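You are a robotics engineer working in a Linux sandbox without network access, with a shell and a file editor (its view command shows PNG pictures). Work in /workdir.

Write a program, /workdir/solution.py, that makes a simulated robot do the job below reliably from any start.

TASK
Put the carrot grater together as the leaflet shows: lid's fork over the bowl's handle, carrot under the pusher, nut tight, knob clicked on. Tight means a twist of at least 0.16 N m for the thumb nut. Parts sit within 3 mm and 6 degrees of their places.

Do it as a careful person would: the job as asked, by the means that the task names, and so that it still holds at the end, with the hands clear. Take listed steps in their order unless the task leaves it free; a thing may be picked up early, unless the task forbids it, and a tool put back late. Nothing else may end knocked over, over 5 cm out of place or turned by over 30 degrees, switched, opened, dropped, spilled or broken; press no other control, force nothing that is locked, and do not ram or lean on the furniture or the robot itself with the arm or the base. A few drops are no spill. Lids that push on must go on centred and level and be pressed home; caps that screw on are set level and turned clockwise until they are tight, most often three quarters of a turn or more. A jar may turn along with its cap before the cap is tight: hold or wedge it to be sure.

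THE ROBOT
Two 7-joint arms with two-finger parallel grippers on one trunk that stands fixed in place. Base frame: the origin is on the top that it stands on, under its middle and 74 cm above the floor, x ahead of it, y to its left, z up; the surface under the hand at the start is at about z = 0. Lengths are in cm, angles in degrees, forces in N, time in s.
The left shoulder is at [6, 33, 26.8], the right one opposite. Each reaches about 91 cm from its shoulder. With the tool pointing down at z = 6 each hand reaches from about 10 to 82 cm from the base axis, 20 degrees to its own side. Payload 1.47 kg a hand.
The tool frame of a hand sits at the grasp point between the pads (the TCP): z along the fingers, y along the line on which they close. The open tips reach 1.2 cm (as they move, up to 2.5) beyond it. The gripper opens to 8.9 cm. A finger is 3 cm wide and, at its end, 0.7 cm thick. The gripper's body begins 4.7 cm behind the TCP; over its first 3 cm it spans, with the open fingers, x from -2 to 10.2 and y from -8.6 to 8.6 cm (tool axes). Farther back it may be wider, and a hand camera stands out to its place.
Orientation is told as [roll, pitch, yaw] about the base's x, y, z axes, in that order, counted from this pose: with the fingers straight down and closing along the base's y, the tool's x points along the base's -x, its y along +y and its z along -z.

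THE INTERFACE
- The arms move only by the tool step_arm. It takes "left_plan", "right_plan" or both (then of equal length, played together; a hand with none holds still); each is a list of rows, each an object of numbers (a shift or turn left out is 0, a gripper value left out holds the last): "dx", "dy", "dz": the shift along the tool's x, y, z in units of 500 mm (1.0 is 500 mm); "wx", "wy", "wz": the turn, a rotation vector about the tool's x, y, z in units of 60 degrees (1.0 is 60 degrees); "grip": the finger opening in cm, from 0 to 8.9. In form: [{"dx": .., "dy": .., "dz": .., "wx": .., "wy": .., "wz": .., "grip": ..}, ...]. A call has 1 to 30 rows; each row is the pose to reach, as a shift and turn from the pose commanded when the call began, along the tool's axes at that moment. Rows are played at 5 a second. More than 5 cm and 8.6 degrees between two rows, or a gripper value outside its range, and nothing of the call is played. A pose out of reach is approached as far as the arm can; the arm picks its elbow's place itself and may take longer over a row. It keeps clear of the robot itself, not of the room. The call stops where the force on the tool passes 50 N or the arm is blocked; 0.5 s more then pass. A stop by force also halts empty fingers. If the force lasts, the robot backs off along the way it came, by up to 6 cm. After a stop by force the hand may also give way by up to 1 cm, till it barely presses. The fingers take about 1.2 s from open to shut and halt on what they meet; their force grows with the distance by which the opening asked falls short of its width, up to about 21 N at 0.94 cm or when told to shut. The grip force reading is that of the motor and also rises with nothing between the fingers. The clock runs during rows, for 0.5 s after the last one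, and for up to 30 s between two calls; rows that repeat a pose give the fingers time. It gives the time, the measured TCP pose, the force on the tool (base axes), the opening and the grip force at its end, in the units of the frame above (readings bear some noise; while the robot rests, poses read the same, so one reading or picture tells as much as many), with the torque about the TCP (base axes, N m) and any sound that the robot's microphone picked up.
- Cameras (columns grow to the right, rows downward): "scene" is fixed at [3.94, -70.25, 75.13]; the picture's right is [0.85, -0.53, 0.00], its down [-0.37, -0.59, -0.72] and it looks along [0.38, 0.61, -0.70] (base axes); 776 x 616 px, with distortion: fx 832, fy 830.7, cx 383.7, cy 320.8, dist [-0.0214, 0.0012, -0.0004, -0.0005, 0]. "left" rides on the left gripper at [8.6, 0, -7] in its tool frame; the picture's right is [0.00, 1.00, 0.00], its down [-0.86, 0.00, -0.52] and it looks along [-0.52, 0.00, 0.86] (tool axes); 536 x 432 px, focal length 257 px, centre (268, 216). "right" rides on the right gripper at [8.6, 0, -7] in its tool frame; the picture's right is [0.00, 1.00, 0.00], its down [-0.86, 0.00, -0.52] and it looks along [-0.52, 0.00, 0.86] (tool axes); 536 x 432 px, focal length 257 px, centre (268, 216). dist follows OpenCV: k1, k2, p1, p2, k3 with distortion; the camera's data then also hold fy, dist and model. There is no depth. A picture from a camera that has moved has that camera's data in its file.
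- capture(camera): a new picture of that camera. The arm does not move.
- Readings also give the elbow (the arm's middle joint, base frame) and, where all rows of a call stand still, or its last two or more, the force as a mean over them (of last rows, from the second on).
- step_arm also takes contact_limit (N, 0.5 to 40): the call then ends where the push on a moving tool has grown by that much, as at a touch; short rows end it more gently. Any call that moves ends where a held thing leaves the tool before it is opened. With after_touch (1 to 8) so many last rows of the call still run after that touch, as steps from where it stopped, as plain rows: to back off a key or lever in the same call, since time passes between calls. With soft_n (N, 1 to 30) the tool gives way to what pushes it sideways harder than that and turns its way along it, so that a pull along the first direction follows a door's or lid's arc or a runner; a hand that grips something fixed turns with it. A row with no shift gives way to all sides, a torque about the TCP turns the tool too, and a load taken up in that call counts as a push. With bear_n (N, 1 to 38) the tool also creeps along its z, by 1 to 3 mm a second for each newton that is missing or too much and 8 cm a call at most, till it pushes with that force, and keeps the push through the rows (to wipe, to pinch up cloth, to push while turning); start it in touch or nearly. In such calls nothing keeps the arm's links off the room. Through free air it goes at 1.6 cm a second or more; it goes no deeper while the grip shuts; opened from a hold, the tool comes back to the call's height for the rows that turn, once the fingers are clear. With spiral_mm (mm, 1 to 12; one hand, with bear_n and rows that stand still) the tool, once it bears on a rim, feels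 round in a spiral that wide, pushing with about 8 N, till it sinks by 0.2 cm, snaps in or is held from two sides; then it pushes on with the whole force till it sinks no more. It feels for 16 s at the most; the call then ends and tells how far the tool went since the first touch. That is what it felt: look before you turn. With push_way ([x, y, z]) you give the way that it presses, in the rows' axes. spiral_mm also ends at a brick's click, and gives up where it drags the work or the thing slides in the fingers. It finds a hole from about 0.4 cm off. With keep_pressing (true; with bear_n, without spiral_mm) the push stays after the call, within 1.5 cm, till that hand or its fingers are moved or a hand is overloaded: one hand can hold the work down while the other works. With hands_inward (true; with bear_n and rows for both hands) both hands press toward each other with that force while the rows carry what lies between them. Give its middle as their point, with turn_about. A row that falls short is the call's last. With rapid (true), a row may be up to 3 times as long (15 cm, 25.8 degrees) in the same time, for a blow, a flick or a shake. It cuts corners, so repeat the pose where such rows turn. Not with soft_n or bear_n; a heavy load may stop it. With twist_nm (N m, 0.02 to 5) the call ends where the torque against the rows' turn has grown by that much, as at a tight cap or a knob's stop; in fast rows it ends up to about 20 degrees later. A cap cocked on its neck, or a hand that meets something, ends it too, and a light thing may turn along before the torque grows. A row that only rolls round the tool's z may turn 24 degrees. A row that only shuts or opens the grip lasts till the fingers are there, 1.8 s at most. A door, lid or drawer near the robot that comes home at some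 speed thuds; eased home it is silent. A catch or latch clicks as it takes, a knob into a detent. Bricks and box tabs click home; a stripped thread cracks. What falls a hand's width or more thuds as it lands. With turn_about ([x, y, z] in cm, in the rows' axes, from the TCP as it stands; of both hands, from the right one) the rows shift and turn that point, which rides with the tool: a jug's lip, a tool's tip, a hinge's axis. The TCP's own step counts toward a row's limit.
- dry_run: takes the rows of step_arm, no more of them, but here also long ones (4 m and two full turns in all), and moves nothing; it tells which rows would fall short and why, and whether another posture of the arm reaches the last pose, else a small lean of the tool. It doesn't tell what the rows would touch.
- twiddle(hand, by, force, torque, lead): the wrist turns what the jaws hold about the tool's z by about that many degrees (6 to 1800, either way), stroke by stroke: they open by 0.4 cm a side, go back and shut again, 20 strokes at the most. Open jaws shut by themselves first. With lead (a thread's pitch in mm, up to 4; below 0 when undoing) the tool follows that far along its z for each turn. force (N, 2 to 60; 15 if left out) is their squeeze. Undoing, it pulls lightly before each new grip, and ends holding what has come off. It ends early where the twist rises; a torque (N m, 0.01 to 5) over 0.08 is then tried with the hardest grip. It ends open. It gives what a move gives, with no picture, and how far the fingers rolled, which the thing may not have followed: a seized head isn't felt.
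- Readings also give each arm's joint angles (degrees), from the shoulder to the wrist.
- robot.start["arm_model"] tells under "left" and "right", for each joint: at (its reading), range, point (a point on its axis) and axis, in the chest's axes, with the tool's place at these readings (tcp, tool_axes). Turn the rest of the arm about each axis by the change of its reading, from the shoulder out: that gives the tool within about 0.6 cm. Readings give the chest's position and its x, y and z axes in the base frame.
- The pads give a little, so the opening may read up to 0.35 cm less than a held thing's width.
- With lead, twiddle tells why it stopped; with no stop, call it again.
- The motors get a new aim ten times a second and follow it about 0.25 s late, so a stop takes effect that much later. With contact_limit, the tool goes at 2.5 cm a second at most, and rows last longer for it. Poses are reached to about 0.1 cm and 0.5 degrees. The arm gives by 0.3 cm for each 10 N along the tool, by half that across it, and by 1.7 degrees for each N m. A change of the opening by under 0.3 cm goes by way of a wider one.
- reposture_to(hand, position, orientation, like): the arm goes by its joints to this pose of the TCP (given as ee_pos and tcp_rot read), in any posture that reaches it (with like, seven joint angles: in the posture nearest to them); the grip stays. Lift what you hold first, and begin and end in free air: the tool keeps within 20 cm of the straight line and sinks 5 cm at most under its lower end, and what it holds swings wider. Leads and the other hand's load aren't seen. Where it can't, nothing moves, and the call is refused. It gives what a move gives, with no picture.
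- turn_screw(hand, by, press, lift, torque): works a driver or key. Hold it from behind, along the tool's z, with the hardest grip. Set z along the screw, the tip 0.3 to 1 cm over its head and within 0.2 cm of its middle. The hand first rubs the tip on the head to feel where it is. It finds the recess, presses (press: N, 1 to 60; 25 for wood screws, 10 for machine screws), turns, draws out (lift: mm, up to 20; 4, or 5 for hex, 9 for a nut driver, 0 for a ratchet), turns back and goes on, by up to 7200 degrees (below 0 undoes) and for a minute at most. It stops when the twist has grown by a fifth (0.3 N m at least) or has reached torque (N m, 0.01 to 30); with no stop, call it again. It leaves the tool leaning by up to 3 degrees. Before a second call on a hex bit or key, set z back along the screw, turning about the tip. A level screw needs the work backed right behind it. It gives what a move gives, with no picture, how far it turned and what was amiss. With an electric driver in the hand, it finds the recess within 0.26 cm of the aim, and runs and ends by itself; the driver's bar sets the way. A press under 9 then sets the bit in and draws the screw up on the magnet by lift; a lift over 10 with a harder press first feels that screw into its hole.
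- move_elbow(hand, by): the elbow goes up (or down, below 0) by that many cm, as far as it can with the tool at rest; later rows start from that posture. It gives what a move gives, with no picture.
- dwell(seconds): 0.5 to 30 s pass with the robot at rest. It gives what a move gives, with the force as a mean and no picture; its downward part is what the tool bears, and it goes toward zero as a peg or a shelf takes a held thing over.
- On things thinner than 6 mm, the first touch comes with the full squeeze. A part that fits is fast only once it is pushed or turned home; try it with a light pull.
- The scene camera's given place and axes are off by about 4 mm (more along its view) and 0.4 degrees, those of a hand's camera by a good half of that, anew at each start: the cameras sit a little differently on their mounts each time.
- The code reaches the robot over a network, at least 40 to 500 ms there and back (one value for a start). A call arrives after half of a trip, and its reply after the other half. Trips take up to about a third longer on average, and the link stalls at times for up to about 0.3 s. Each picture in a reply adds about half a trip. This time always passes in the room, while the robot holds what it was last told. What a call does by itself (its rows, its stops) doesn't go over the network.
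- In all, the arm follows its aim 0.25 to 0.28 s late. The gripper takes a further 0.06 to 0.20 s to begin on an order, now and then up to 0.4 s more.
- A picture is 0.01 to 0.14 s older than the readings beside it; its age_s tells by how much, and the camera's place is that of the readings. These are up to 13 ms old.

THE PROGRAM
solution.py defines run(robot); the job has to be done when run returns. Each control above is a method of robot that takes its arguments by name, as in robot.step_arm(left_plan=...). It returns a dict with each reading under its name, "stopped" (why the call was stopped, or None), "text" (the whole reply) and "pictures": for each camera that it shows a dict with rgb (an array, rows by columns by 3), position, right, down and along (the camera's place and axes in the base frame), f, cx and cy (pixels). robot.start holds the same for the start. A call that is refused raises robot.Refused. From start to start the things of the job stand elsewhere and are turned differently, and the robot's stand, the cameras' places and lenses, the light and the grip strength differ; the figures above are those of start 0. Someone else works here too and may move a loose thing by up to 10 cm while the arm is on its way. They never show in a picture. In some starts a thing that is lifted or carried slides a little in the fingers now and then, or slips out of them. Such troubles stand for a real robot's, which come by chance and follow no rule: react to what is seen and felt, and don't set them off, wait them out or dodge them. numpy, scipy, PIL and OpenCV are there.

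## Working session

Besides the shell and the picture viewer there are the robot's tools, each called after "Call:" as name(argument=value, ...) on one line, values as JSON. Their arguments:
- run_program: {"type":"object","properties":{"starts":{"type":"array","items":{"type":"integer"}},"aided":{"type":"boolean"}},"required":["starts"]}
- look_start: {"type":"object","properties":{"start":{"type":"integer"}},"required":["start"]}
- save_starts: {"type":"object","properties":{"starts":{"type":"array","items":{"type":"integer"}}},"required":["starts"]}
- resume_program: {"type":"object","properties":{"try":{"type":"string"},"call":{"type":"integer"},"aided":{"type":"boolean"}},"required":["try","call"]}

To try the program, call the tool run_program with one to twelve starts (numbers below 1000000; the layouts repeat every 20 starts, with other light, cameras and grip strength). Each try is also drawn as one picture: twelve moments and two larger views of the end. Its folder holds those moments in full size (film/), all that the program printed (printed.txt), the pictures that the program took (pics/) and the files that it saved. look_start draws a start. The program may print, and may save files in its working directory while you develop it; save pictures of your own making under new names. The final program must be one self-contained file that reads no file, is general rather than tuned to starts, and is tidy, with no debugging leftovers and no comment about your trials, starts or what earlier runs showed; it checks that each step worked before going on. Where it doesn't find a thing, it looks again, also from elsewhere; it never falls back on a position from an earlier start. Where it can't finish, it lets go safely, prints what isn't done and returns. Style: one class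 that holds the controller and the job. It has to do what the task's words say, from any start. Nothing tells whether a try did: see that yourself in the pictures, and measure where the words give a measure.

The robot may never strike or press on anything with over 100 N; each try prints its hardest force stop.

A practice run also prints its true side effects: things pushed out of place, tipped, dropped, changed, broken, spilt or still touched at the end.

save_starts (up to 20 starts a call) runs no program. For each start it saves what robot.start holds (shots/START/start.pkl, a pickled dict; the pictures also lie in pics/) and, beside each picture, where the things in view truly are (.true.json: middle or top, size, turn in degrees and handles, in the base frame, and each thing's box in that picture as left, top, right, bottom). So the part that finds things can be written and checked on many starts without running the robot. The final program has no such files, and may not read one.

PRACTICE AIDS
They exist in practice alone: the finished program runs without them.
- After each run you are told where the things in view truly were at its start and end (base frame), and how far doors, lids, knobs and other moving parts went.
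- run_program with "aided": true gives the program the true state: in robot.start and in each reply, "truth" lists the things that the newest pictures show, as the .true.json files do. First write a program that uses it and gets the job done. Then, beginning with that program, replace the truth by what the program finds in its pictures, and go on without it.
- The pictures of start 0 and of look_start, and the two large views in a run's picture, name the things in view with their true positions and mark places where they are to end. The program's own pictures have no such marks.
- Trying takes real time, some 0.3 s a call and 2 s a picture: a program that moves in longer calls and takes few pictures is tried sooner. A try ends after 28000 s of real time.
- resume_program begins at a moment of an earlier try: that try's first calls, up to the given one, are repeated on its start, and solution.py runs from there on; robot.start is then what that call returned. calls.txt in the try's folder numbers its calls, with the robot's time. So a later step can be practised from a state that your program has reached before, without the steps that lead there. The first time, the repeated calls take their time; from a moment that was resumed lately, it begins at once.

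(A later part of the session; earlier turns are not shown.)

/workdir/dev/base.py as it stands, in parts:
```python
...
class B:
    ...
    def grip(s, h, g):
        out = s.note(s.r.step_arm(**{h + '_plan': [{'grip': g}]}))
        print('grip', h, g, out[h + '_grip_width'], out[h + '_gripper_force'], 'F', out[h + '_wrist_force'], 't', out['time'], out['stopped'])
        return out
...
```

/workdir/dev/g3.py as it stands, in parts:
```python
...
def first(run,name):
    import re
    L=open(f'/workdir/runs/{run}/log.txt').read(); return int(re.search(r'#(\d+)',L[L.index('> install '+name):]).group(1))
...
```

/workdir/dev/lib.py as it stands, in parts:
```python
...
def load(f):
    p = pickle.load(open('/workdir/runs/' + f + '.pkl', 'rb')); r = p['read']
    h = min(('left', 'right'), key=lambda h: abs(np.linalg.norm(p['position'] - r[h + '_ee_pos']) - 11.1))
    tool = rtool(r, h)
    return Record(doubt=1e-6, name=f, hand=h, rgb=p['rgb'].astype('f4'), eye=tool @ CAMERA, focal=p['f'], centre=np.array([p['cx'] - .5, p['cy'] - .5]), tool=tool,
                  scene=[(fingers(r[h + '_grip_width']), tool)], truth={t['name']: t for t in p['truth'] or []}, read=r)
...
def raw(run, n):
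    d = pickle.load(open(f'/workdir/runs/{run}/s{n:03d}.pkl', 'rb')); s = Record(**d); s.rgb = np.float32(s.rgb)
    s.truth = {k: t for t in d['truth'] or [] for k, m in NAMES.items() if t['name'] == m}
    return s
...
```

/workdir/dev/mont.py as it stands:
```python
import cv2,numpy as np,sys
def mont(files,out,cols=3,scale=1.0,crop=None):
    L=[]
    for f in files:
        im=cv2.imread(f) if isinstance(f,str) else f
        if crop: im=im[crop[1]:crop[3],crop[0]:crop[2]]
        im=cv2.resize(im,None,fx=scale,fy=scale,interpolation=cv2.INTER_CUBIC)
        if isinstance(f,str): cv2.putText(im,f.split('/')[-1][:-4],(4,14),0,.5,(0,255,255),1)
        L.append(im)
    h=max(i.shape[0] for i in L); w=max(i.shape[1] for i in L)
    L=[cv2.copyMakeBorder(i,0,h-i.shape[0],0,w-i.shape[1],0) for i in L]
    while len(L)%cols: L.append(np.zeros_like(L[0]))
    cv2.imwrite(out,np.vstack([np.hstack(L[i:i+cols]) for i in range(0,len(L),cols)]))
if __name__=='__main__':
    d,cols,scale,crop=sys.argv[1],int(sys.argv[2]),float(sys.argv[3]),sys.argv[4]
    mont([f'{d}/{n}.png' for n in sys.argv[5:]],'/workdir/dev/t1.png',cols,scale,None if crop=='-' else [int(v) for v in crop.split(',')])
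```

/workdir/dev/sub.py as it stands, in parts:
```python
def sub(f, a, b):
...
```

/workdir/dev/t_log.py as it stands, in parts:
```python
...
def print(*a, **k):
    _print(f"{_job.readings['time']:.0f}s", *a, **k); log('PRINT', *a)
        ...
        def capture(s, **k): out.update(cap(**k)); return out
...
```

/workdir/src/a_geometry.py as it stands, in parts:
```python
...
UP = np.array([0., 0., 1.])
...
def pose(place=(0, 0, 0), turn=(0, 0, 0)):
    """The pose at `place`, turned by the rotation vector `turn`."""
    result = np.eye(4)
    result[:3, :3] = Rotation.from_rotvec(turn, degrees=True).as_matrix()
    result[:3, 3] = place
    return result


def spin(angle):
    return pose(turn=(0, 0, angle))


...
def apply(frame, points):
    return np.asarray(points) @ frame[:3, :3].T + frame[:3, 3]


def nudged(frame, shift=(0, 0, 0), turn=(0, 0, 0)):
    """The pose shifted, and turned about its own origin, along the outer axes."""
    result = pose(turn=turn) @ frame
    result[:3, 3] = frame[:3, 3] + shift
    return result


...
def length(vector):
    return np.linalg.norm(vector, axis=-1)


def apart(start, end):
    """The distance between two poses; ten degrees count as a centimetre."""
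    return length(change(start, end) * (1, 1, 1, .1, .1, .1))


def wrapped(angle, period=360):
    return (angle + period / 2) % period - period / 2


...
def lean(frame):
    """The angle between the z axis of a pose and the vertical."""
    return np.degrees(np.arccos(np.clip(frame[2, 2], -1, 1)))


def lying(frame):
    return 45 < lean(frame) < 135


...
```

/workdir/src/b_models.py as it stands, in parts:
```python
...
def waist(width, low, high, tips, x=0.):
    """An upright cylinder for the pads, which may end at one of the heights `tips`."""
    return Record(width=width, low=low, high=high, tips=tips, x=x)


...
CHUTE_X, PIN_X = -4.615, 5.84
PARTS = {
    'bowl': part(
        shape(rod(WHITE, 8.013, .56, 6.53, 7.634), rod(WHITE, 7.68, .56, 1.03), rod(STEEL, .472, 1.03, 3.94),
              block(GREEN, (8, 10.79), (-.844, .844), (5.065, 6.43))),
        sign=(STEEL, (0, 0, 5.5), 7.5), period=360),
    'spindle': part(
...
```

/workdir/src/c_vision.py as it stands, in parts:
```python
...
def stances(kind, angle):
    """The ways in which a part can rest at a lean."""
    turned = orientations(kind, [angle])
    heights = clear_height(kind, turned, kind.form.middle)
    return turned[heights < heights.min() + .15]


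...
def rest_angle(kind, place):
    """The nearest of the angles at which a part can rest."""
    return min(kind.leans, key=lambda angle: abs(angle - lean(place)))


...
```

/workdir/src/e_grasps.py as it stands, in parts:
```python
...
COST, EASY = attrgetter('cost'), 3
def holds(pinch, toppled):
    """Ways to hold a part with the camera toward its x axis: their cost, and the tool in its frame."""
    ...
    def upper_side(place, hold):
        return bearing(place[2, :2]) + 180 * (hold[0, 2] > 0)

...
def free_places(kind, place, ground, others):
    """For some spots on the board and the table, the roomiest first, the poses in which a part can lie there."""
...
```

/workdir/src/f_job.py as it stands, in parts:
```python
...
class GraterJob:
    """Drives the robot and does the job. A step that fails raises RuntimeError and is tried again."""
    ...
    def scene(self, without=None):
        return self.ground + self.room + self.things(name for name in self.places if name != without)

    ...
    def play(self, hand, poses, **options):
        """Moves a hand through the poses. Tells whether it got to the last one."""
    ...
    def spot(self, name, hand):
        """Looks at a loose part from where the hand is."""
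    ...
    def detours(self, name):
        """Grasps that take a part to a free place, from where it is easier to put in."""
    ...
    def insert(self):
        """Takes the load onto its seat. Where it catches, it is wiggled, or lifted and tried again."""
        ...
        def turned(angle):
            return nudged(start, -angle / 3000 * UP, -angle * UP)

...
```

View /workdir/runs/050_start3002/film.png

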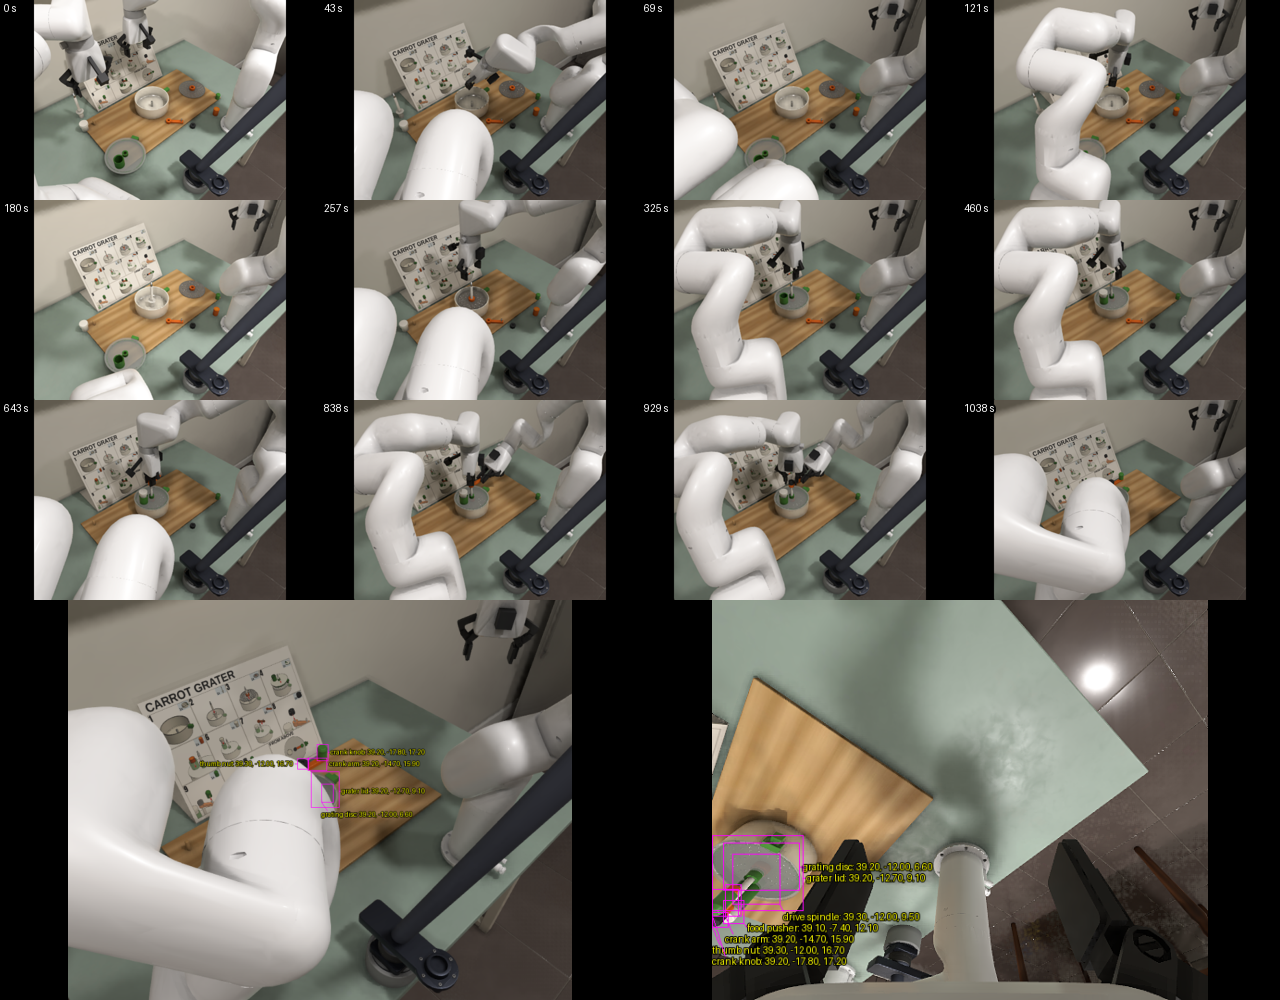

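```bash
cd /workdir; cat dev/t_log.py 2>/dev/null || cat src/t_log* ; cat dev/lib.py; cat dev/build.py
```

```text
import pickle, time, functools, traceback
np.set_printoptions(precision=2, suppress=True, linewidth=200)
LOG = open('log.txt', 'w', buffering=1)
NAMES = {'bowl': 'grater bowl', 'spindle': 'drive spindle', 'disc': 'grating disc', 'lid': 'grater lid', 'carrot': 'carrot piece', 'pusher': 'food pusher', 'crank': 'crank arm', 'nut': 'thumb nut', 'knob': 'crank knob'}
_job = None; _depth = 0; _n = 0; _t0 = time.time(); STATS = {}; _cur = None
def P(T): return f'{T[:3, 3]} y{yaw(T):.1f} l{lean(T):.1f}'
def TT(T): return f'{T[:3, 3]} h{yaw(T @ attitude(0)):.0f} t{np.degrees(np.arctan2(-T[2, 0], -T[2, 2])):.0f}'
def log(*a): _print(f"{_job.readings['time']:6.1f}" + ' ' * _depth, *a, file=LOG)
_print = print
def print(*a, **k):
    _print(f"{_job.readings['time']:.0f}s", *a, **k); log('PRINT', *a)
def show(x):
    if isinstance(x, np.ndarray) and x.shape == (4, 4): return TT(x) if x[2, 2] < -.3 else P(x)
    if isinstance(x, (list, tuple)): return f'<{len(x)}>'
    if isinstance(x, Record):
        if hasattr(x, 'support'): return f'fit({P(x.pose)} s{x.support:.2f} e{x.expected:.0f}' + (f' sc{x.score:.2f})' if hasattr(x, 'score') else ')')
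        if hasattr(x, 'hover'): return f'plan({x.hand} {TT(x.tool)} -> {TT(x.stops[-1])} spare {x.opening - x.pinch.width:.1f} cost {x.cost:.1f}{" DETOUR" * x.detour})'
        return 'rec'
    return f'{x:.2f}' if isinstance(x, float) else str(x)
def wrap(name, enter=False, extra=None, quiet=None):
    f = getattr(GraterJob, name, None) or globals()[name]
    @functools.wraps(f)
    def g(*a, **k):
        global _depth, _cur
        if name == 'install': _cur = a[1]
        args = ' '.join(show(x) for x in a if not isinstance(x, GraterJob))
        if enter: log('>', name, args)
        _depth += 1
        try: r = f(*a, **k)
        finally: _depth -= 1
        if not (quiet and quiet(r, *a, **k)) and (not enter or r is not None or extra): log(name, '' if enter else args, '=', show(r), extra(r, *a, **k) if extra else '')
        return r
    if hasattr(GraterJob, name): setattr(GraterJob, name, g)
    else: globals()[name] = g
_last = []
_fit = fit
def fit(*a, **k):
    r = _fit(*a, **k); _last.append(r); del _last[:-12]; return r
_best = best
def best(fits):
    r = _best(fits); _last.append(r); return r
for n in 'shove survey install pick insert search tighten look_over find_grater set_down press_home cage screw let_go point_crank withdraw'.split():
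    if hasattr(GraterJob, n): wrap(n, True)
for n in 'plan locate sits swing_crank'.split(): wrap(n)
wrap('settle', quiet=lambda *a: _cur is None)
for n in 'refit height_over_seat'.split(): wrap(n, extra=lambda *a: show(_last[-1]))
wrap('reaches', quiet=lambda r, *a: r, extra=lambda r, j, h, *legs: [len(l) for l in legs])
wrap('travel', extra=lambda r, j, h, *a, **k: f"J {np.round(j.readings[h + '_joint angles']).astype(int)} elbow z {j.readings[h + '_elbow'][2]}", quiet=lambda r, j, h, *a, **k: j.readings[h + '_elbow'][2] > 48)
wrap('calibrate', extra=lambda r, j, h, s: f"{change(CAMERA, j.mount[h])} {P(j.places['bowl'])}")
wrap('set_grip', extra=lambda r, j, h, o: f"{j.opening(h)} F {j.readings[h + '_gripper_force']}", quiet=lambda r, j, h, o: o > 0)
def pe(r, j, h, poses, **k):
    R = j.readings; t = [l for l in R['text'].split('\n') if l.startswith('heard')]
    if j.load and 'contact_limit' in k and not r: STATS[j.load.name] = STATS.get(j.load.name, 0) + 1
    return f"{k or ''} at {TT(j.tool(h))} off {change(j.tool(h), poses[-1])[:3]} F {R[h + '_wrist_force']} T {R[h + '_torque']} g {j.opening(h)} {(R['stopped'] or '').replace('the force on the tool changed by as much as was asked', 'touch')[:45]} {t or ''}" + (f' H {j.load_offset()}' if j.load else '')
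wrap('play', extra=pe, quiet=lambda r, j, h, poses, **k: r and k.get('contact_limit', 9) > 4 and 'heard' not in j.readings['text'] and not (j.opening(h) < 2.7 and not j.load and abs(j.readings[h + '_torque'][2]) > .06))
for n in ('wiggle', 'ease'): wrap(n, extra=lambda r, j: f"H {j.load_offset()} F {j.readings[j.load.hand + '_wrist_force']} bias {j.load.bias} {j.readings['stopped'] or ''}")
wrap('fit_held', extra=lambda r, f, p, g, v, o: f'moved {change(g, r.pose)}')
_snap = GraterJob.snapshot
def snap(j, hand):
    global _n
    out = {}; cap = j.robot.capture
    class R:
        def __getattr__(s, k): return getattr(robot0, k)
        def capture(s, **k): out.update(cap(**k)); return out
    robot0 = j.robot; j.robot = R()
    try: shot = _snap(j, hand)
    finally: j.robot = robot0
    _n += 1
    d = dict(vars(shot), rgb=np.uint8(shot.rgb), mount=dict(j.mount), tint=dict(j.tint), places=dict(j.places), built=list(j.built), truth=out.get('truth'),
             ground=[p for _, p in j.ground], room=[p for _, p in j.room], load=j.load and (j.load.name, j.load.grip))
    pickle.dump(d, open(f's{_n:03d}.pkl', 'wb'))
    log(f'#{_n}', hand, TT(shot.tool), *[f"TRUE {t['centre']} y{t['yaw']} t{t['tilt']}" for t in out.get('truth') or [] if t['name'] == NAMES.get(_cur)])
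    return shot
GraterJob.snapshot = snap
def run(robot):
    global _job
    _job = GraterJob(robot)
    try: _job.run()
    except Exception: log(traceback.format_exc()); _print(traceback.format_exc()[-600:])
    _print('touches', STATS, 'real', round(time.time() - _t0))
from scipy.spatial import cKDTree
import pickle, sys, glob, json, time
for f in sorted(glob.glob('/workdir/src/[a-e]_*.py')): exec(compile(open(f).read(), f, 'exec'))
np.set_printoptions(precision=3, suppress=True, linewidth=200)
sys.path.insert(0, '/workdir/dev')
from mont import mont
if 'agreement' not in dir():
    def agreement(a, b, sides): return 1
NOM = CAMERA
def rtool(r, h):
    tool = pose(r[h + '_ee_pos']); tool[:3, :3] = Rotation.from_euler('xyz', r[h + '_tcp_rot'], degrees=True).as_matrix() @ np.diag([-1., 1, -1]); return tool
def load(f):
    p = pickle.load(open('/workdir/runs/' + f + '.pkl', 'rb')); r = p['read']
    h = min(('left', 'right'), key=lambda h: abs(np.linalg.norm(p['position'] - r[h + '_ee_pos']) - 11.1))
    tool = rtool(r, h)
    return Record(doubt=1e-6, name=f, hand=h, rgb=p['rgb'].astype('f4'), eye=tool @ CAMERA, focal=p['f'], centre=np.array([p['cx'] - .5, p['cy'] - .5]), tool=tool,
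                  scene=[(fingers(r[h + '_grip_width']), tool)], truth={t['name']: t for t in p['truth'] or []}, read=r)
def draw(view, form, place, scale=4, pad=12, size=None):
    e = outline(view, form, place)
    if not len(e.points): return np.zeros((10, 10, 3), 'u1')
    lo = np.maximum(e.pixels.min(0) - pad, 0).astype(int); hi = (e.pixels.max(0) + pad).astype(int)
    if size: scale = size / (hi - lo).max()
    im = cv2.resize(view.rgb[lo[1]:hi[1], lo[0]:hi[0], ::-1].clip(0, 255).astype('u1'), None, fx=scale, fy=scale, interpolation=cv2.INTER_CUBIC)
    for p in e.pixels: cv2.circle(im, tuple(np.round(((p - lo + .5) * scale - .5) * 16).astype(int)), 16, (255, 0, 255), -1, cv2.LINE_AA, 4)
    return im
RUNS = {s: ('027' if s < 3 else '028' if s < 15 else '029') + f'_start{s}' for s in range(20)}
SURVEY = 'sr0 sr1 sr2 sr3 sl0 sl1 sl2 sl3'.split(); CAL = 'cr0 cr1 cr2 cr3 cl0 cl1 cl2 cl3'.split()
NAMES = {'bowl': 'grater bowl', 'spindle': 'drive spindle', 'disc': 'grating disc', 'lid': 'grater lid', 'carrot': 'carrot piece', 'pusher': 'food pusher', 'crank': 'crank arm', 'nut': 'thumb nut', 'knob': 'crank knob', 'board': 'grater board', 'leaflet': 'leaflet'}
def truths(views):
    T = {}
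    for v in views:
        for n, t in v.truth.items():
            if t['centre'][2] < 50: T[n] = t
    return {k: T[n] for k, n in NAMES.items() if n in T}
CENTRE = dict(bowl=(1.39, 0, 3.3), spindle=(0, 0, 7.7), disc=(0, 0, .75), lid=(.7, 0, 2.7), carrot=(0, 0, 1.9), pusher=(0, 0, 2.2), crank=(2.74, 0, 1.3), nut=(0, 0, .7), knob=(0, 0, 1.5))
def true_pose(name, t): return pose(t['centre'], (0, 0, t['yaw'])) @ pose(-np.array(CENTRE[name]))
def prepared(s, names=SURVEY + CAL):
    V = [load(f'{RUNS[s]}/{n}') for n in names]
    tint = {h: table_tint([v for v in V if v.hand == h and v.name.split('/')[1][0] == 's']) for h in BASES}
    V = [tinted(v, tint[v.hand]) for v in V]
    return V
def classes(v):
    pal = np.array([(0, 0, 0), (255, 255, 255), (0, 0, 0), (255, 0, 255), (0, 100, 255), (0, 255, 0), (0, 0, 0), (0, 0, 0), (90, 90, 60)], 'f4')
    return (np.einsum('chw,ck->hwk', np.float32(v.suits), pal).clip(0, 255) * (.4 + .6 * getattr(v, 'open', np.ones(1))[..., None])).astype('u1')
def stage0(v, scene): return staged(altered(v, scene=[], depth=np.inf, known=NOTHING), v.scene + scene)

def calibrated(s):
    import os
    f = f'/tmp/cal{s}.pkl'; V = prepared(s)
    if not os.path.exists(f):
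        b = upright(find(PARTS["bowl"], [stage0(altered(v, doubt=.3), FIXTURES + [(TOP, pose((40, 0, 2), (0, 0, -90)))]) for v in V[:4]]).pose); M = {}
        for h in ('right', 'left'):
            r = fit(PARTS['bowl'].form, b, [altered(v, doubt=.3) for v in V if v.hand == h], (1, 1, .3, .01, .01, 5), 14); M[h] = r.remount; b = upright(r.pose)
        pickle.dump((b, M), open(f, 'wb'))
    b, M = pickle.load(open(f, 'rb'))
    return [altered(v, eye=v.eye @ M[v.hand]) for v in V], b, M
def room(s):
    V, b, M = calibrated(s)
    V = [stage0(v, []) for v in V]; W = best_views(LEAFLET, b @ LEAFLET_PLACE, V[:8], 3)
    lf = max((fit(LEAFLET, b @ pose((dx, 0, 0)) @ LEAFLET_PLACE, W, (1, 2, .3, .1, .5, 2), 14) for dx in range(-6, 7, 2)), key=lambda r: r.support)
    scene = FIXTURES + [(TOP, b), (BOARD, b), (PEG, b), (WALL, b), (LEAFLET_BULK, lf.pose), (PARTS['bowl'].form, b)]
    return [staged(v, scene) for v in V], b, M, scene
def err(name, p, t):
    c = apply(p, CENTRE[name]) - t['centre']; k = PARTS[name]
    yaw = wrapped(bearing(p[:2, 0]) - t['yaw'], k.period) if k.period and t['tilt'] < 20 else 0
    return length(c), yaw, lean(p) - t['tilt']

def snap(run, n, without=None):
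    d = pickle.load(open(f'/workdir/runs/{run}/s{n:03d}.pkl', 'rb')); s = Record(**d); s.rgb = np.float32(s.rgb)
    s.truth = {k: t for t in d['truth'] or [] for k, m in NAMES.items() if t['name'] == m}
    scene = [(fingers(s.opening), s.tool)] + list(zip((TOP, BOARD), s.ground)) + [(PARTS[k].form, p) for k, p in s.places.items() if k != without]
    s.eye = s.tool @ s.mount[s.hand]; s.tints = s.tint; s.doubt = 1e-6; s.scene = []; s.depth = np.inf; s.known = NOTHING
    if s.hand not in s.tints: return None
    return staged(tinted(s, s.tints[s.hand]), scene)

def raw(run, n):
    d = pickle.load(open(f'/workdir/runs/{run}/s{n:03d}.pkl', 'rb')); s = Record(**d); s.rgb = np.float32(s.rgb)
    s.truth = {k: t for t in d['truth'] or [] for k, m in NAMES.items() if t['name'] == m}
    return s
def view_of(s, tint, mount, scene, doubt=1e-6):
    return staged(tinted(altered(s, doubt=doubt, eye=s.tool @ mount, scene=[], depth=np.inf, known=NOTHING), tint), [(fingers(s.opening), s.tool)] + scene)
def PP(T): return f'{T[:3, 3].round(2)} y{yaw(T):.1f} l{lean(T):.1f}'
import sys, glob
s = ''.join(open(f).read() + '\n' for f in sorted(glob.glob('/workdir/src/[a-z]_*.py'))).rstrip('\n') + '\n'
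for t in sys.argv[1:]: s += '\n\n' + open(f'/workdir/dev/{t}.py').read()
open('/workdir/solution.py', 'w').write(s)
```

```bash
cd /workdir; export OMP_NUM_THREADS=1 OPENBLAS_NUM_THREADS=1; cat > /tmp/y1.py <<'E'
import sys; sys.path.insert(0,'/workdir/dev')
from lib import *
import collections,os
C=collections.Counter(); D=collections.Counter(); T=collections.defaultdict(list)
for d in sorted(glob.glob('/workdir/runs/04[4-9]*')+glob.glob('/workdir/runs/03[5-8]*')):
    if not os.path.exists(d+'/log.txt') or 'put together' not in open(d+'/log.txt').read(): continue
    f=sorted(glob.glob(d+'/s[0-9]*.pkl'))
    if not f: continue
    t={}
    for g in f[-3:]: t.update(raw(os.path.basename(d),int(g[-7:-4])).truth)
    if 'spindle' in t and 'crank' in t:
        C[wrapped(t['spindle']['yaw']-t['crank']['yaw'],90)]+=1; D[wrapped(t['disc']['yaw']-t['spindle']['yaw'],90)]+=1
        for k in t: T[k].append(t[k]['tilt'])
print(C,D); print({k:collections.Counter(v) for k,v in T.items()}); print(t['crank'],t['spindle'],t['nut'],sep='\n')
E
python3 /tmp/y1.py;  grep -n "> tighten" -A75 runs/049_start1032/log.txt | cut -c1-210 | tail -56
```

```text
Counter({-6.0: 49, -5.0: 11}) Counter({3.0: 28, 4.0: 12, 2.0: 7, -1.0: 4, 1.0: 4, 0.0: 3, -2.0: 2})
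{'spindle': Counter({0: 60}), 'disc': Counter({0: 60}), 'lid': Counter({0: 60}), 'carrot': Counter({0: 47, 1: 10, 2: 2}), 'pusher': Counter({0: 48, 1: 10, 2: 2}), 'crank': Counter({0: 60}), 'nut': Counter({0: 60}), 'knob': Counter({0: 60}), 'bowl': Counter({0: 60}), 'board': Counter({0: 60}), 'leaflet': Counter({0: 60})}
{'name': 'crank arm', 'centre': [39.2, -9.8, 15.9], 'size': [7.9, 2.4, 2.6], 'yaw': -91.0, 'tilt': 0, 'foot_top_z': [14.6, 17.2]}
{'name': 'drive spindle', 'centre': [39.2, -7.0, 9.5], 'size': [3.6, 3.6, 15.4], 'yaw': -97.0, 'tilt': 0, 'foot_top_z': [1.8, 17.2]}
{'name': 'thumb nut', 'centre': [39.2, -7.0, 16.7], 'size': [2.6, 2.6, 1.4], 'yaw': -18.0, 'tilt': 0, 'foot_top_z': [16.0, 17.4]}
373-1042.9   set_grip left 0 = None 2.62 F 27.6
374-1053.2   set_grip left 0 = None 2.64 F 27.9
375-1063.2   set_grip left 0 = None 2.59 F 27.7
376-1073.2   set_grip left 0 = None 2.6 F 27.6
377-1083.3   set_grip left 0 = None 2.62 F 27.3
378-1093.1   set_grip left 0 = None 2.58 F 28.0
379-1102.9   set_grip left 0 = None 2.63 F 28.0
380-1113.2   set_grip left 0 = None 2.61 F 28.2
381-1124.8   set_grip left 0 = None 2.6 F 26.7
382-1126.4   play left <4> = True  at [39.29 -1.99 19.04] h44 t0 off [-0.09 -0.03 -0.11] F [1.3, -0.7, 3.5] T [0.07, 0.02, 0.07] g 2.6  
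383-1128.0   play left <4> = True  at [39.25 -1.98 19.03] h-0 t-0 off [-0.05 -0.04 -0.11] F [2.8, 0.3, 4.7] T [0.01, -0.03, 0.17] g 2.6  
384-1129.5   play left <4> = True  at [39.21 -1.92 18.98] h-45 t-0 off [-0.01 -0.1  -0.08] F [2.5, 2.0, 3.2] T [-0.02, 0.03, 0.19] g 2.41  
385-1134.9   set_grip left 0 = None 2.44 F 28.3
386-1136.5   play left <4> = True  at [39.31 -2.   18.85] h45 t0 off [-0.11 -0.02  0.08] F [4.0, -1.6, -0.2] T [0.01, -0.05, 0.3] g 2.44  
387-1150.0  > look_over 
388-1156.6   #100 right [39.36 -1.92 22.95] h-61 t0 TRUE [39.3, -2.0, 16.7] y-151.0 t0
389-1160.8   #101 right [39.3  -2.01 22.99] h14 t-0 TRUE [39.3, -2.0, 16.7] y-151.0 t0
390-1165.1   #102 right [39.29 -1.96 23.  ] h89 t-0 TRUE [39.3, -2.0, 16.7] y-151.0 t0
391-1165.1   refit lid <3> = True fit([39.26 -2.    6.25] y-90.8 l1.3 s0.69 e1056)
392-1165.1   refit bowl <3> = True fit([39.27 -1.98  1.01] y-90.4 l0.0 s0.74 e56)
393-1165.1   refit spindle <3> = True fit([39.27 -2.    1.77] y112.5 l0.1 s0.56 e55)
394-1165.1   refit crank <3> = True fit([39.29 -2.   14.54] y-91.3 l0.6 s0.52 e581)
395-1165.1  look_over  = <3> 
396-1165.1  height_over_seat nut <3> <2> = -0.51 fit([39.27 -1.97 16.06] y-109.9 l0.5 s0.51 e507)
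397-1165.1 > install knob
398-1165.1  > pick knob
399-1165.1   plan knob = plan(right [ 24.28 -24.84   4.62] h43 t15 -> [39.08 -7.57 19.25] h105 t15 spare 2.2 cost 0.7) 
400-1173.2   #103 right [ 24.24 -24.79   9.64] h43 t15 TRUE [24.1, -25.0, 2.5] y-129.0 t0
401-1173.2   settle rec [ 24.08 -25.02   1.03] y178.1 l0.0 <1> = fit([ 24.12 -24.89   1.01] y178.1 l0.0 s0.68 e128 sc1.09) 
402-1173.2   plan knob = plan(right [ 24.31 -24.71   4.6 ] h43 t15 -> [39.08 -7.57 19.25] h105 t15 spare 2.2 cost -0.1) 
403-1178.2   #104 right [ 24.38 -24.79   4.6 ] h43 t15 TRUE [24.1, -25.0, 2.5] y-129.0 t0
404-1179.7   set_grip right 0 = None 2.3 F 27.7
405-1182.3   #105 right [ 24.37 -24.71   9.58] h43 t15 TRUE [24.1, -25.0, 7.5] y-129.0 t0
406-1182.3   fit_held rec rec [ 0.67 -0.    3.55] h-135 t-11 <1> 1.40 = fit([ 0.67 -0.07  3.56] y-44.5 l164.5 s0.65 e124) moved [ 0.   -0.07  0.01 -0.08  0.12  0.02]
407-1182.3  > insert 
408-1190.3   #106 right [39.19 -7.54 22.21] h105 t15 TRUE [39.3, -7.9, 20.1] y-67.0 t0
409-1190.3   fit_held rec rec [ 0.67 -0.07  3.56] h-135 t-11 <1> 1.40 = fit([ 0.66 -0.07  3.58] y-44.6 l164.8 s0.63 e117) moved [-0.01 -0.01  0.02  0.01 -0.31 -0.  ]
410-1190.3   refit crank <1> <4> = True fit([39.17 -1.98 14.52] y-91.5 l0.7 s0.69 e191)
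411-1196.7   play right <23> = False {'contact_limit': 2.5} at [39.1  -7.47 19.31] h105 t15 off [-0.07 -0.03 -0.26] F [0.4, 1.2, -0.9] T [-0.01, 0.01, 0.02] g 2.3 stopped in row 23 (right hand): touch; the co [
412-1196.7  > press_home 
413-1196.7  > let_go 
414-1197.8   swing_crank right <1> = None 
415-1200.4   > look_over 
416-1204.5    #107 right [39.33 -2.02 23.03] h90 t-0 TRUE [39.2, -7.8, 17.2] y-66.0 t0
417-1208.8    #108 right [39.31 -2.02 23.05] h15 t-0 TRUE [39.2, -7.8, 17.2] y-66.0 t0
418-1213.0    #109 right [39.29 -2.   22.97] h-60 t-0 TRUE [39.2, -7.8, 17.2] y-66.0 t0
419-1213.0    refit lid <3> = True fit([39.28 -2.    6.23] y-90.8 l1.4 s0.72 e1061)
420-1213.0    refit bowl <3> = True fit([39.28 -1.99  1.01] y-90.5 l0.0 s0.76 e56)
421-1213.0    refit spindle <3> = True fit([39.28 -2.    1.77] y113.7 l0.3 s0.58 e54)
422-1213.0    refit crank <3> = True fit([39.22 -2.01 14.51] y-89.2 l0.6 s0.64 e313)
423-1213.0   look_over  = <3> 
424-1213.0   height_over_seat knob <3> <2> = -0.02 fit([39.21 -7.85 15.63] y-119.8 l0.6 s0.62 e349)
425-1213.0  sits knob = True 
426-1213.0 > point_crank 
427-1213.0 > withdraw 
428-1223.1 PRINT The grater is put together.
```

```bash
cd /workdir; cat > dev/t_back.py <<'E'
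_screw = GraterJob.screw
def screw2(j):
    _screw(j)
    start = j.aim['left']
    def tell(a):
        R = j.robot.dwell(seconds=1)
        T = {}
        for c in ('right', 'left'): T.update({t['name']: t for t in j.robot.capture(camera=c).get('truth') or []})
        print('BACK', a, 'T', R['left_torque'][2], 'g', R['left_grip_width'], 'Fr', R['right_wrist_force'][0], [T[NAMES[n]]['yaw'] if NAMES[n] in T else None for n in ('nut', 'spindle', 'crank', 'disc')])
    tell(0)
    for a in list(range(3, 34, 3)) + [30, 27, 24, 21]:
        j.play('left', [nudged(start, turn=a * UP)]); tell(a)
GraterJob.screw = screw2
E
python3 dev/build.py t_log t_back
```

```text
(no output)
```

Call:
run_program(starts=[3001,3005], aided=true)

```text
start 3001: the program ran to its end; ended at 883 s after 473 calls; force stops 0; side effects: none; picture: runs/051_start3001/film.png
truly, at the start (base frame, cm): drive spindle middle [51.2, 11.0, 8.7], turned 2.0 degrees; grating disc middle [36.5, -30.0, 1.5], turned 78.0 degrees; grater lid middle [38.5, 33.3, 3.7], turned -26.0 degrees; carrot piece middle [23.0, -5.3, 2.9], turned 38.0 degrees; food pusher middle [55.4, 35.5, 2.2], turned -99.0 degrees; crank arm middle [23.3, -13.1, 2.3], turned -100.0 degrees; thumb nut middle [17.2, -22.7, 0.7], turned -166.0 degrees; crank knob middle [28.3, -6.0, 2.5], turned -113.0 degrees; grater bowl middle [39.2, 1.6, 4.3], turned -90.0 degrees; leaflet middle [64.9, 1.8, 13.3], turned -90.0 degrees; grater board middle [37.2, 3.0, 1.9], turned -90.0 degrees
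truly, at the end (base frame, cm): drive spindle middle [39.2, 3.0, 9.5], turned -96.0 degrees; grating disc middle [39.2, 3.0, 6.6], turned -94.0 degrees; grater lid middle [39.2, 2.3, 9.1], turned -90.0 degrees; food pusher middle [39.2, 7.6, 12.1], turned -65.0 degrees; crank arm middle [39.2, 0.2, 15.9], turned -90.0 degrees; thumb nut middle [39.2, 3.0, 16.7], turned -43.0 degrees; crank knob middle [39.2, -2.8, 17.2], turned -146.0 degrees
358s Trouble: the pusher is not where it was.
758s BACK 0 T 0.28 g 2.44 Fr -3.3 [-64.0, -101.0, -95.0, -98.0]
761s BACK 3 T 0.04 g 2.44 Fr -0.7 [-61.0, -98.0, -92.0, -96.0]
764s BACK 6 T -0.02 g 2.44 Fr 0.1 [-60.0, -97.0, -91.0, -94.0]
766s BACK 9 T -0.08 g 2.44 Fr 0.3 [-57.0, -94.0, -88.0, -92.0]
769s BACK 12 T -0.11 g 2.37 Fr 1.6 [-55.0, -94.0, -88.0, -91.0]
772s BACK 15 T -0.17 g 2.37 Fr 1.9 [-53.0, -93.0, -88.0, -91.0]
774s BACK 18 T -0.2 g 2.37 Fr 2.9 [-51.0, -93.0, -87.0, -91.0]
777s BACK 21 T -0.18 g 2.37 Fr 2.2 [-48.0, -93.0, -87.0, -91.0]
780s BACK 24 T -0.18 g 2.37 Fr 3.4 [-45.0, -93.0, -87.0, -91.0]
782s BACK 27 T -0.19 g 2.37 Fr 2.8 [-42.0, -93.0, -88.0, -91.0]
785s BACK 30 T -0.19 g 2.37 Fr 3.7 [-39.0, -93.0, -88.0, -91.0]
788s BACK 33 T -0.15 g 2.37 Fr 2.4 [-36.0, -93.0, -88.0, -91.0]
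791s BACK 30 T -0.04 g 2.37 Fr -0.4 [-38.0, -96.0, -91.0, -94.0]
793s BACK 27 T 0.18 g 2.37 Fr -3.2 [-41.0, -98.0, -93.0, -96.0]
796s BACK 24 T 0.19 g 2.37 Fr -2.6 [-43.0, -99.0, -93.0, -96.0]
799s BACK 21 T 0.22 g 2.37 Fr -3.3 [-46.0, -99.0, -93.0, -97.0]
883s The grater is put together.
touches {'spindle': 1, 'disc': 1, 'lid': 1, 'crank': 1, 'nut': 1, 'knob': 1} real 1212

start 3005: the program ran to its end; ended at 855 s after 445 calls; force stops 0; side effects: none; picture: runs/051_start3005/film.png
truly, at the start (base frame, cm): drive spindle middle [44.3, 13.6, 8.7], turned 88.0 degrees; grating disc middle [49.6, -47.9, 1.8], turned 85.0 degrees; grater lid middle [26.6, 3.6, 3.7], turned -19.0 degrees; carrot piece middle [28.6, -52.3, 1.9], turned 65.0 degrees; food pusher middle [46.9, -3.8, 3.2], turned -153.0 degrees; crank arm middle [14.4, -25.1, 1.3], turned -46.0 degrees; thumb nut middle [27.4, -20.6, 1.7], turned -11.0 degrees; crank knob middle [18.3, -41.6, 1.5], turned 110.0 degrees; grater bowl middle [39.2, -18.4, 4.3], turned -90.0 degrees; grater board middle [37.2, -17.0, 1.9], turned -90.0 degrees; leaflet middle [64.2, -17.0, 13.3], turned -90.0 degrees
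truly, at the end (base frame, cm): drive spindle middle [39.2, -17.0, 9.5], turned -6.0 degrees; grating disc middle [39.2, -17.0, 6.6], turned 178.0 degrees; grater lid middle [39.1, -17.7, 9.1], turned -90.0 degrees; food pusher middle [39.1, -12.4, 12.1], turned -120.0 degrees; crank arm middle [39.2, -19.7, 15.9], turned -90.0 degrees; thumb nut middle [39.2, -17.0, 16.7], turned -140.0 degrees; crank knob middle [39.2, -22.8, 17.2], turned 63.0 degrees
truly, parts that move: door lever turns from 0 (shut) to 40 (open) degrees: -0 at the start, -0 to -0 on the way, -0 at the end
714s BACK 0 T 0.16 g 2.43 Fr -2.2 [-162.0, -8.0, -92.0, 176.0]
717s BACK 3 T -0.03 g 2.43 Fr -0.3 [-159.0, -6.0, -90.0, 178.0]
720s BACK 6 T -0.04 g 2.43 Fr 1.6 [-157.0, -3.0, -87.0, -179.0]
723s BACK 9 T -0.11 g 2.42 Fr 2.5 [-154.0, -2.0, -87.0, -178.0]
726s BACK 12 T -0.12 g 2.42 Fr 1.5 [-151.0, -2.0, -87.0, -178.0]
728s BACK 15 T -0.11 g 2.42 Fr 2.9 [-148.0, -2.0, -87.0, -178.0]
731s BACK 18 T -0.21 g 2.42 Fr 2.9 [-145.0, -1.0, -86.0, -177.0]
734s BACK 21 T -0.14 g 2.42 Fr 1.6 [-142.0, -2.0, -86.0, -178.0]
737s BACK 24 T -0.13 g 2.42 Fr 2.4 [-139.0, -2.0, -86.0, -178.0]
740s BACK 27 T -0.12 g 2.42 Fr 2.6 [-137.0, -2.0, -87.0, -178.0]
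743s BACK 30 T -0.14 g 2.42 Fr 2.6 [-133.0, -2.0, -87.0, -178.0]
746s BACK 33 T -0.12 g 2.42 Fr 2.4 [-130.0, -2.0, -86.0, -178.0]
748s BACK 30 T 0.0 g 2.42 Fr -0.1 [-133.0, -4.0, -89.0, 180.0]
751s BACK 27 T -0.03 g 2.42 Fr -0.2 [-136.0, -7.0, -92.0, 177.0]
754s BACK 24 T 0.2 g 2.42 Fr -3.0 [-139.0, -8.0, -93.0, 176.0]
757s BACK 21 T 0.17 g 2.42 Fr -2.0 [-142.0, -8.0, -93.0, 176.0]
855s The grater is put together.
touches {'spindle': 1, 'disc': 1, 'lid': 1, 'pusher': 1, 'crank': 1, 'nut': 1, 'knob': 1} real 1128
```

```bash
cd /workdir; cp keep/v050.py solution.py; rm -rf keep/src_v050; cp -r src keep/src_v050; export OMP_NUM_THREADS=1 OPENBLAS_NUM_THREADS=1; cat > /tmp/y2.py <<'E'
import sys; sys.path.insert(0,'/workdir/dev')
from lib import *
import collections,os,re
C=collections.Counter()
for d in sorted(glob.glob('/workdir/runs/04[4-9]*')+glob.glob('/workdir/runs/03[5-8]*')):
    if not os.path.exists(d+'/log.txt'): continue
    L=open(d+'/log.txt').read()
    if 'put together' not in L: continue
    S=set()
    for n in re.findall(r'#(\d+)',L[L.rindex('> screw'):]):
        t={x['name']:x for x in pickle.load(open(f'{d}/s{int(n):03d}.pkl','rb'))['truth'] or []}
        if 'drive spindle' in t and 'crank arm' in t: S.add((t['drive spindle']['yaw'],t['crank arm']['yaw']))
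    for a,b in S: C[wrapped(a-b,90)]+=1
print(C)
E
python3 /tmp/y2.py; grep -h "set_grip .* 0 = None [01]\.[0-9]* " runs/04[4-9]*/log.txt | awk '{print $7}' | sort -n | uniq -c | tr '\n' ';'; echo; grep -n "pinch\.x\|pinch\.low\|pinches" src/*.py | cut -c1-170; cat dev/t_drop.py dev/t_mix.py dev/sub.py
```

```text
Counter({-6.0: 89, -5.0: 30})
     54 0.0;     15 0.01;     12 0.02;      3 0.03;      1 0.04;      2 0.67;      3 0.68;      1 0.69;      2 0.7;      1 1.1;      7 1.11;      4 1.12;      5 1.13;      5 1.14;      8 1.15;     11 1.16;      4 1.17;     13 1.18;      1 1.19;      1 1.2;
src/b_models.py:6:def part(form, sign, period, leans=(), pinches=(), seat=(0, 0, 0), key=None, catches=()):
src/b_models.py:12:    pinches: where it can be held. It is put in by the first.
src/b_models.py:16:    return Record(form=form, sign=sign, period=period, leans={0: 0, **dict(leans)}, pinches=pinches,
src/b_models.py:38:        pinches=(waist(1.16, 5.6, 12.8, (9.2, 7.5)), waist(2.24, 0, 3.75, (.3, -.7))),
src/b_models.py:42:        sign=(ORANGE, (0, 0, .9), 1.5), period=90, pinches=(waist(3, .31, 1.52, (.5,)),),
src/b_models.py:50:        sign=(GREEN, (CHUTE_X, 0, 3.5), 1.9), period=360, pinches=(waist(3.74, 1.61, 5.45, (1.95,), CHUTE_X),),
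src/b_models.py:56:        pinches=(waist(2.78, 0, 3.8, (2.2, 1.5)), waist(2.7, 0, 3.8, (1,))),
src/b_models.py:61:        pinches=(waist(3.8, 3.18, 4.35, (2.6, 2.2)), waist(3, .12, 3.18, (.6,))),
src/b_models.py:67:        pinches=(waist(2.38, 0, 1.49, (.25,)), waist(.67, 1.085, 2.57, (1.3,), PIN_X),
src/b_models.py:73:        pinches=(waist(2.48, 0, 1.4, (.25, -.5)),), seat=(0, 0, 15.6), catches=((.58, 'spindle'),)),
src/b_models.py:78:        pinches=(waist(2.34, 1.2, 2.7, (.8, .4)), waist(2.15, 0, 1.8, (.6,))),
src/c_vision.py:159:    axis = apply(grip, [(pinch.x, 0, z) for z in np.linspace(pinch.low, pinch.high, 20)])
src/e_grasps.py:12:    end, axis = fingertip(pinch.width), np.arange(pinch.low, pinch.high, .05)[:, None] * UP
src/e_grasps.py:52:            grasp = pose((pinch.x, 0, 0), (0, 0, turn)) @ hold
src/f_job.py:387:        return max(height + .3 - tip_height(PARTS[name].pinches[0], grip), 0) if mate == 'lid' else 0
src/f_job.py:419:        return next(map(COST, self.options(name, start, PARTS[name].pinches[0])), np.inf)
src/f_job.py:429:            options = [self.options(name, start, pinch, rests) for pinch in kind.pinches if rests]
src/f_job.py:439:        first, later = tee(islice(self.options(name, self.places[name], PARTS[name].pinches[0]), 25))
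_insert = GraterJob.insert
_todo = None
def insert_(j):
    global _todo, _rng
    if _todo is None:
        _rng = np.random.default_rng(int(abs(j.robot.start['right_ee_pos'][0] * 100 + j.robot.start['left_ee_pos'][1] * 1e4 + j.robot.start['pictures']['scene']['position'][0] * 1e5)))
        _todo = list(_rng.choice(STEPS, 2, replace=False, p=np.array([2, 1, 1, 1, 1, 4, 2, 2]) / 14))
    load = j.load
    if load.name in _todo and j.robot.start.get('truth'):
        _todo.remove(load.name)
        poses = j.loaded_way(load, j.aim[load.hand], j.load_goal(load.kind.catches[0][0] + 1.5) @ inverse(load.grip), 1)
        n = min(int(_rng.uniform(2, 24)), len(poses) - 2)
        j.play(load.hand, poses[:n])
        print(f'TEST DROP {load.name} from {P(j.tool(load.hand) @ load.grip)}')
        j.set_grip(load.hand, load.pinch.width + .8)
        j.robot.dwell(seconds=1)
        j.move(load.hand, raised(j.aim[load.hand], 1), 1) if False else None
        j.set_grip(load.hand, 0)
        j.play(load.hand, poses[n:])
    _insert(j)
GraterJob.insert = insert_
def _among(j, spots):
    return any(t['name'] == 'drive spindle' and length(np.subtract(t['centre'][:2], s)) < .3 for t in j.robot.start.get('truth') or [] for s in spots)
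_run0 = GraterJob.run
def run_(j):
    global _flipped, _todo
    _flipped = not _among(j, [(49.3, 41.2), (23.6, 6.1), (49.7, 11.4), (50.4, 34.5)])
    if not _among(j, [(35.7, 41.5)]): _todo = []
    r0 = j.robot
    class R:
        def __getattr__(s, k): return getattr(r0, k)
        def dry_run(s, **k):
            try: t = r0.dry_run(**k)
            except r0.Refused as e: log('   DRY refused', str(e)[:200]); raise
            if 'fall short' in t: log('   DRY', t[:330].replace('\n', ' '))
            return t
    j.robot = R()
    _run0(j)
GraterJob.run = run_
def sub(f, a, b):
    f = '/workdir/src/' + dict(a='a_geometry', b='b_models', c='c_vision', d='d_planning', e='e_grasps', f='f_job')[f] + '.py'
    s = open(f).read()
    if isinstance(a, tuple):
        assert s.count(a[0]) == 1, (f, a[0], s.count(a[0])); i = s.index(a[0]); j = s.index(a[1], i) if a[1] else len(s); s = s[:i] + b + s[j:]
    else:
        assert s.count(a) == 1, (f, a, s.count(a)); s = s.replace(a, b)
    open(f, 'w').write(s)
```

```bash
cd /workdir; export OMP_NUM_THREADS=1 OPENBLAS_NUM_THREADS=1; (timeout 200 python3 dev/g1.py > /tmp/g1_old.txt 2>&1; wc /tmp/g1_old.txt); cat > /tmp/ed.py <<'E'
import sys; sys.path.insert(0,'/workdir/dev')
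from sub import sub
sub('b','''def waist(width, low, high, tips, x=0.):
    """An upright cylinder for the pads, which may end at one of the heights `tips`."""
    return Record(width=width, low=low, high=high, tips=tips, x=x)
''','''def waist(width, low, high, tips, origin=(0, 0, 0), turn=(0, 0, 0)):
    """A cylinder for the pads, which may end at one of the heights `tips`. It is upright unless turned."""
    return Record(width=width, low=low, high=high, tips=tips, frame=pose(origin, turn))
''')
sub('b','''period=360, pinches=(waist(3.74, 1.61, 5.45, (1.95,), CHUTE_X),),
        seat=(0, 0, 5.4)''','''period=360,
        pinches=(waist(3.74, 1.61, 5.45, (1.95,), (CHUTE_X, 0, 0)),), seat=(0, 0, 5.4)''')
sub('b','''(1.3,), PIN_X),
                 waist(1.34, .16, 1.085, (.25, -.7), 5.5)),
''','''(1.3,), (PIN_X, 0, 0)),
                 waist(1.34, .16, 1.085, (.25, -.7), (5.5, 0, 0))),
        rough=(waist(1.28, 1.2, 6.6, (1.7, 2.2), (0, 0, .62), (0, 90, 0)),),
''')
sub('b','pinches=(), seat','pinches=(), rough=(), seat')
sub('b','''It is put in by the first.
''','''It is put in by the first.
    rough: more pinches, which only serve to take it out of a tight spot.
''')
sub('b','''pinches=pinches,
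                  seat''','''pinches=pinches, rough=rough,
                  seat''')
sub('c','''    axis = apply(grip, [(pinch.x, 0, z) for z in np.linspace(pinch.low, pinch.high, 20)])
''','''    frame = grip @ pinch.frame
    axis = apply(frame, np.linspace(pinch.low, pinch.high, 20)[:, None] * UP)
''')
sub('c','np.arctan2(grip[0, 2], grip[2, 2])','np.arctan2(frame[0, 2], frame[2, 2])')
sub('c','np.cross(grip[:3, 2], pads[:3, 2])','np.cross((grip @ pinch.frame)[:3, 2], pads[:3, 2])')
sub('e','''    costs, options, done = [], [], set()
''','''    costs, options, done, axis = [], [], set(), start @ pinch.frame
''')
sub('e','holds(pinch, lean(start) > 45)','holds(pinch, lean(axis) > 45)')
sub('e','[upper_side(start, hold)] if lying(start)','[upper_side(axis, hold)] if lying(axis)')
sub('e','pose((pinch.x, 0, 0), (0, 0, turn)) @ hold','pinch.frame @ spin(turn) @ hold')
sub('f','''    def plan(self, name):
''','''    def rescues(self, name):
        """Grasps that take a part out of a tight spot, to a free place where it will lie as it does now."""
        kind, start, others = PARTS[name], self.places[name], self.scene(name)[len(self.ground):]
        rest = min(stances(kind, rest_angle(kind, start)), key=lambda stance: apart(stance, start))
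        for places in islice(free_places(kind, nudged(rest, start[:3, 3]), self.ground, others), 4):
            rests = [place for place in places if length((place - start)[:3, 3]) > 7]
            options = [self.options(name, start, pinch, rests) for pinch in kind.pinches + kind.rough if rests]
            yield from islice(merge(*options, key=COST), 6)

    def plan(self, name):
''')
sub('f','''        for grasp in chain(takewhile(lambda grasp: grasp.cost < EASY, first), self.detours(name), later):
''','''        easy = takewhile(lambda grasp: grasp.cost < EASY, first)
        for grasp in chain(easy, self.detours(name), later, self.rescues(name)):
''')
E
python3 /tmp/ed.py; timeout 200 python3 dev/g1.py > /tmp/g1_new.txt 2>&1; diff <(sed 's/([0-9.]*s)//g' /tmp/g1_old.txt) <(sed 's/([0-9.]*s)//g' /tmp/g1_new.txt) | head; head -3 /tmp/g1_new.txt | cut -c1-250
```

```text
  20  891 4187 /tmp/g1_old.txt
 0 |sp l h14 t0>h-45 t-0? |di r h-116 t40>h-165 t40 |li l h-111 t30>h75 t30? |ca r h-3 t22>h-3 t22 VIA2.7 [ 38.9 -21.1   2.2] |ca l h-3 t-33>h90 t55 |pu l h-24 t0>h-30 t0 |cr l h40 t0>h-105 t-0 |nu l h-53 t-0>h-45 t0 |kn r h-5 t15>h-45 t15
 1 |sp l h5 t-15>h-60 t-15? |di r h-28 t44>h165 t40 |li l h109 t15>h45 t15? |ca l h-38 t-0>h-30 t-0 |pu l h17 t-0>h-30 t0 |cr l h-86 t-0>h-75 t0 |nu r h0 t30>h165 t30 |kn r h54 t0>h45 t-0
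 2 |sp l h10 t-15>h-60 t-15? |di r h-79 t40>h165 t40 |li l h57 t30>h30 t30? |ca r h-29 t40>h135 t40 |pu l h-68 t-15>h-45 t-15 |cr l h-149 t0>h-105 t-0? |nu r h-19 t30>h120 t30 |kn r h-21 t15>h75 t15
```

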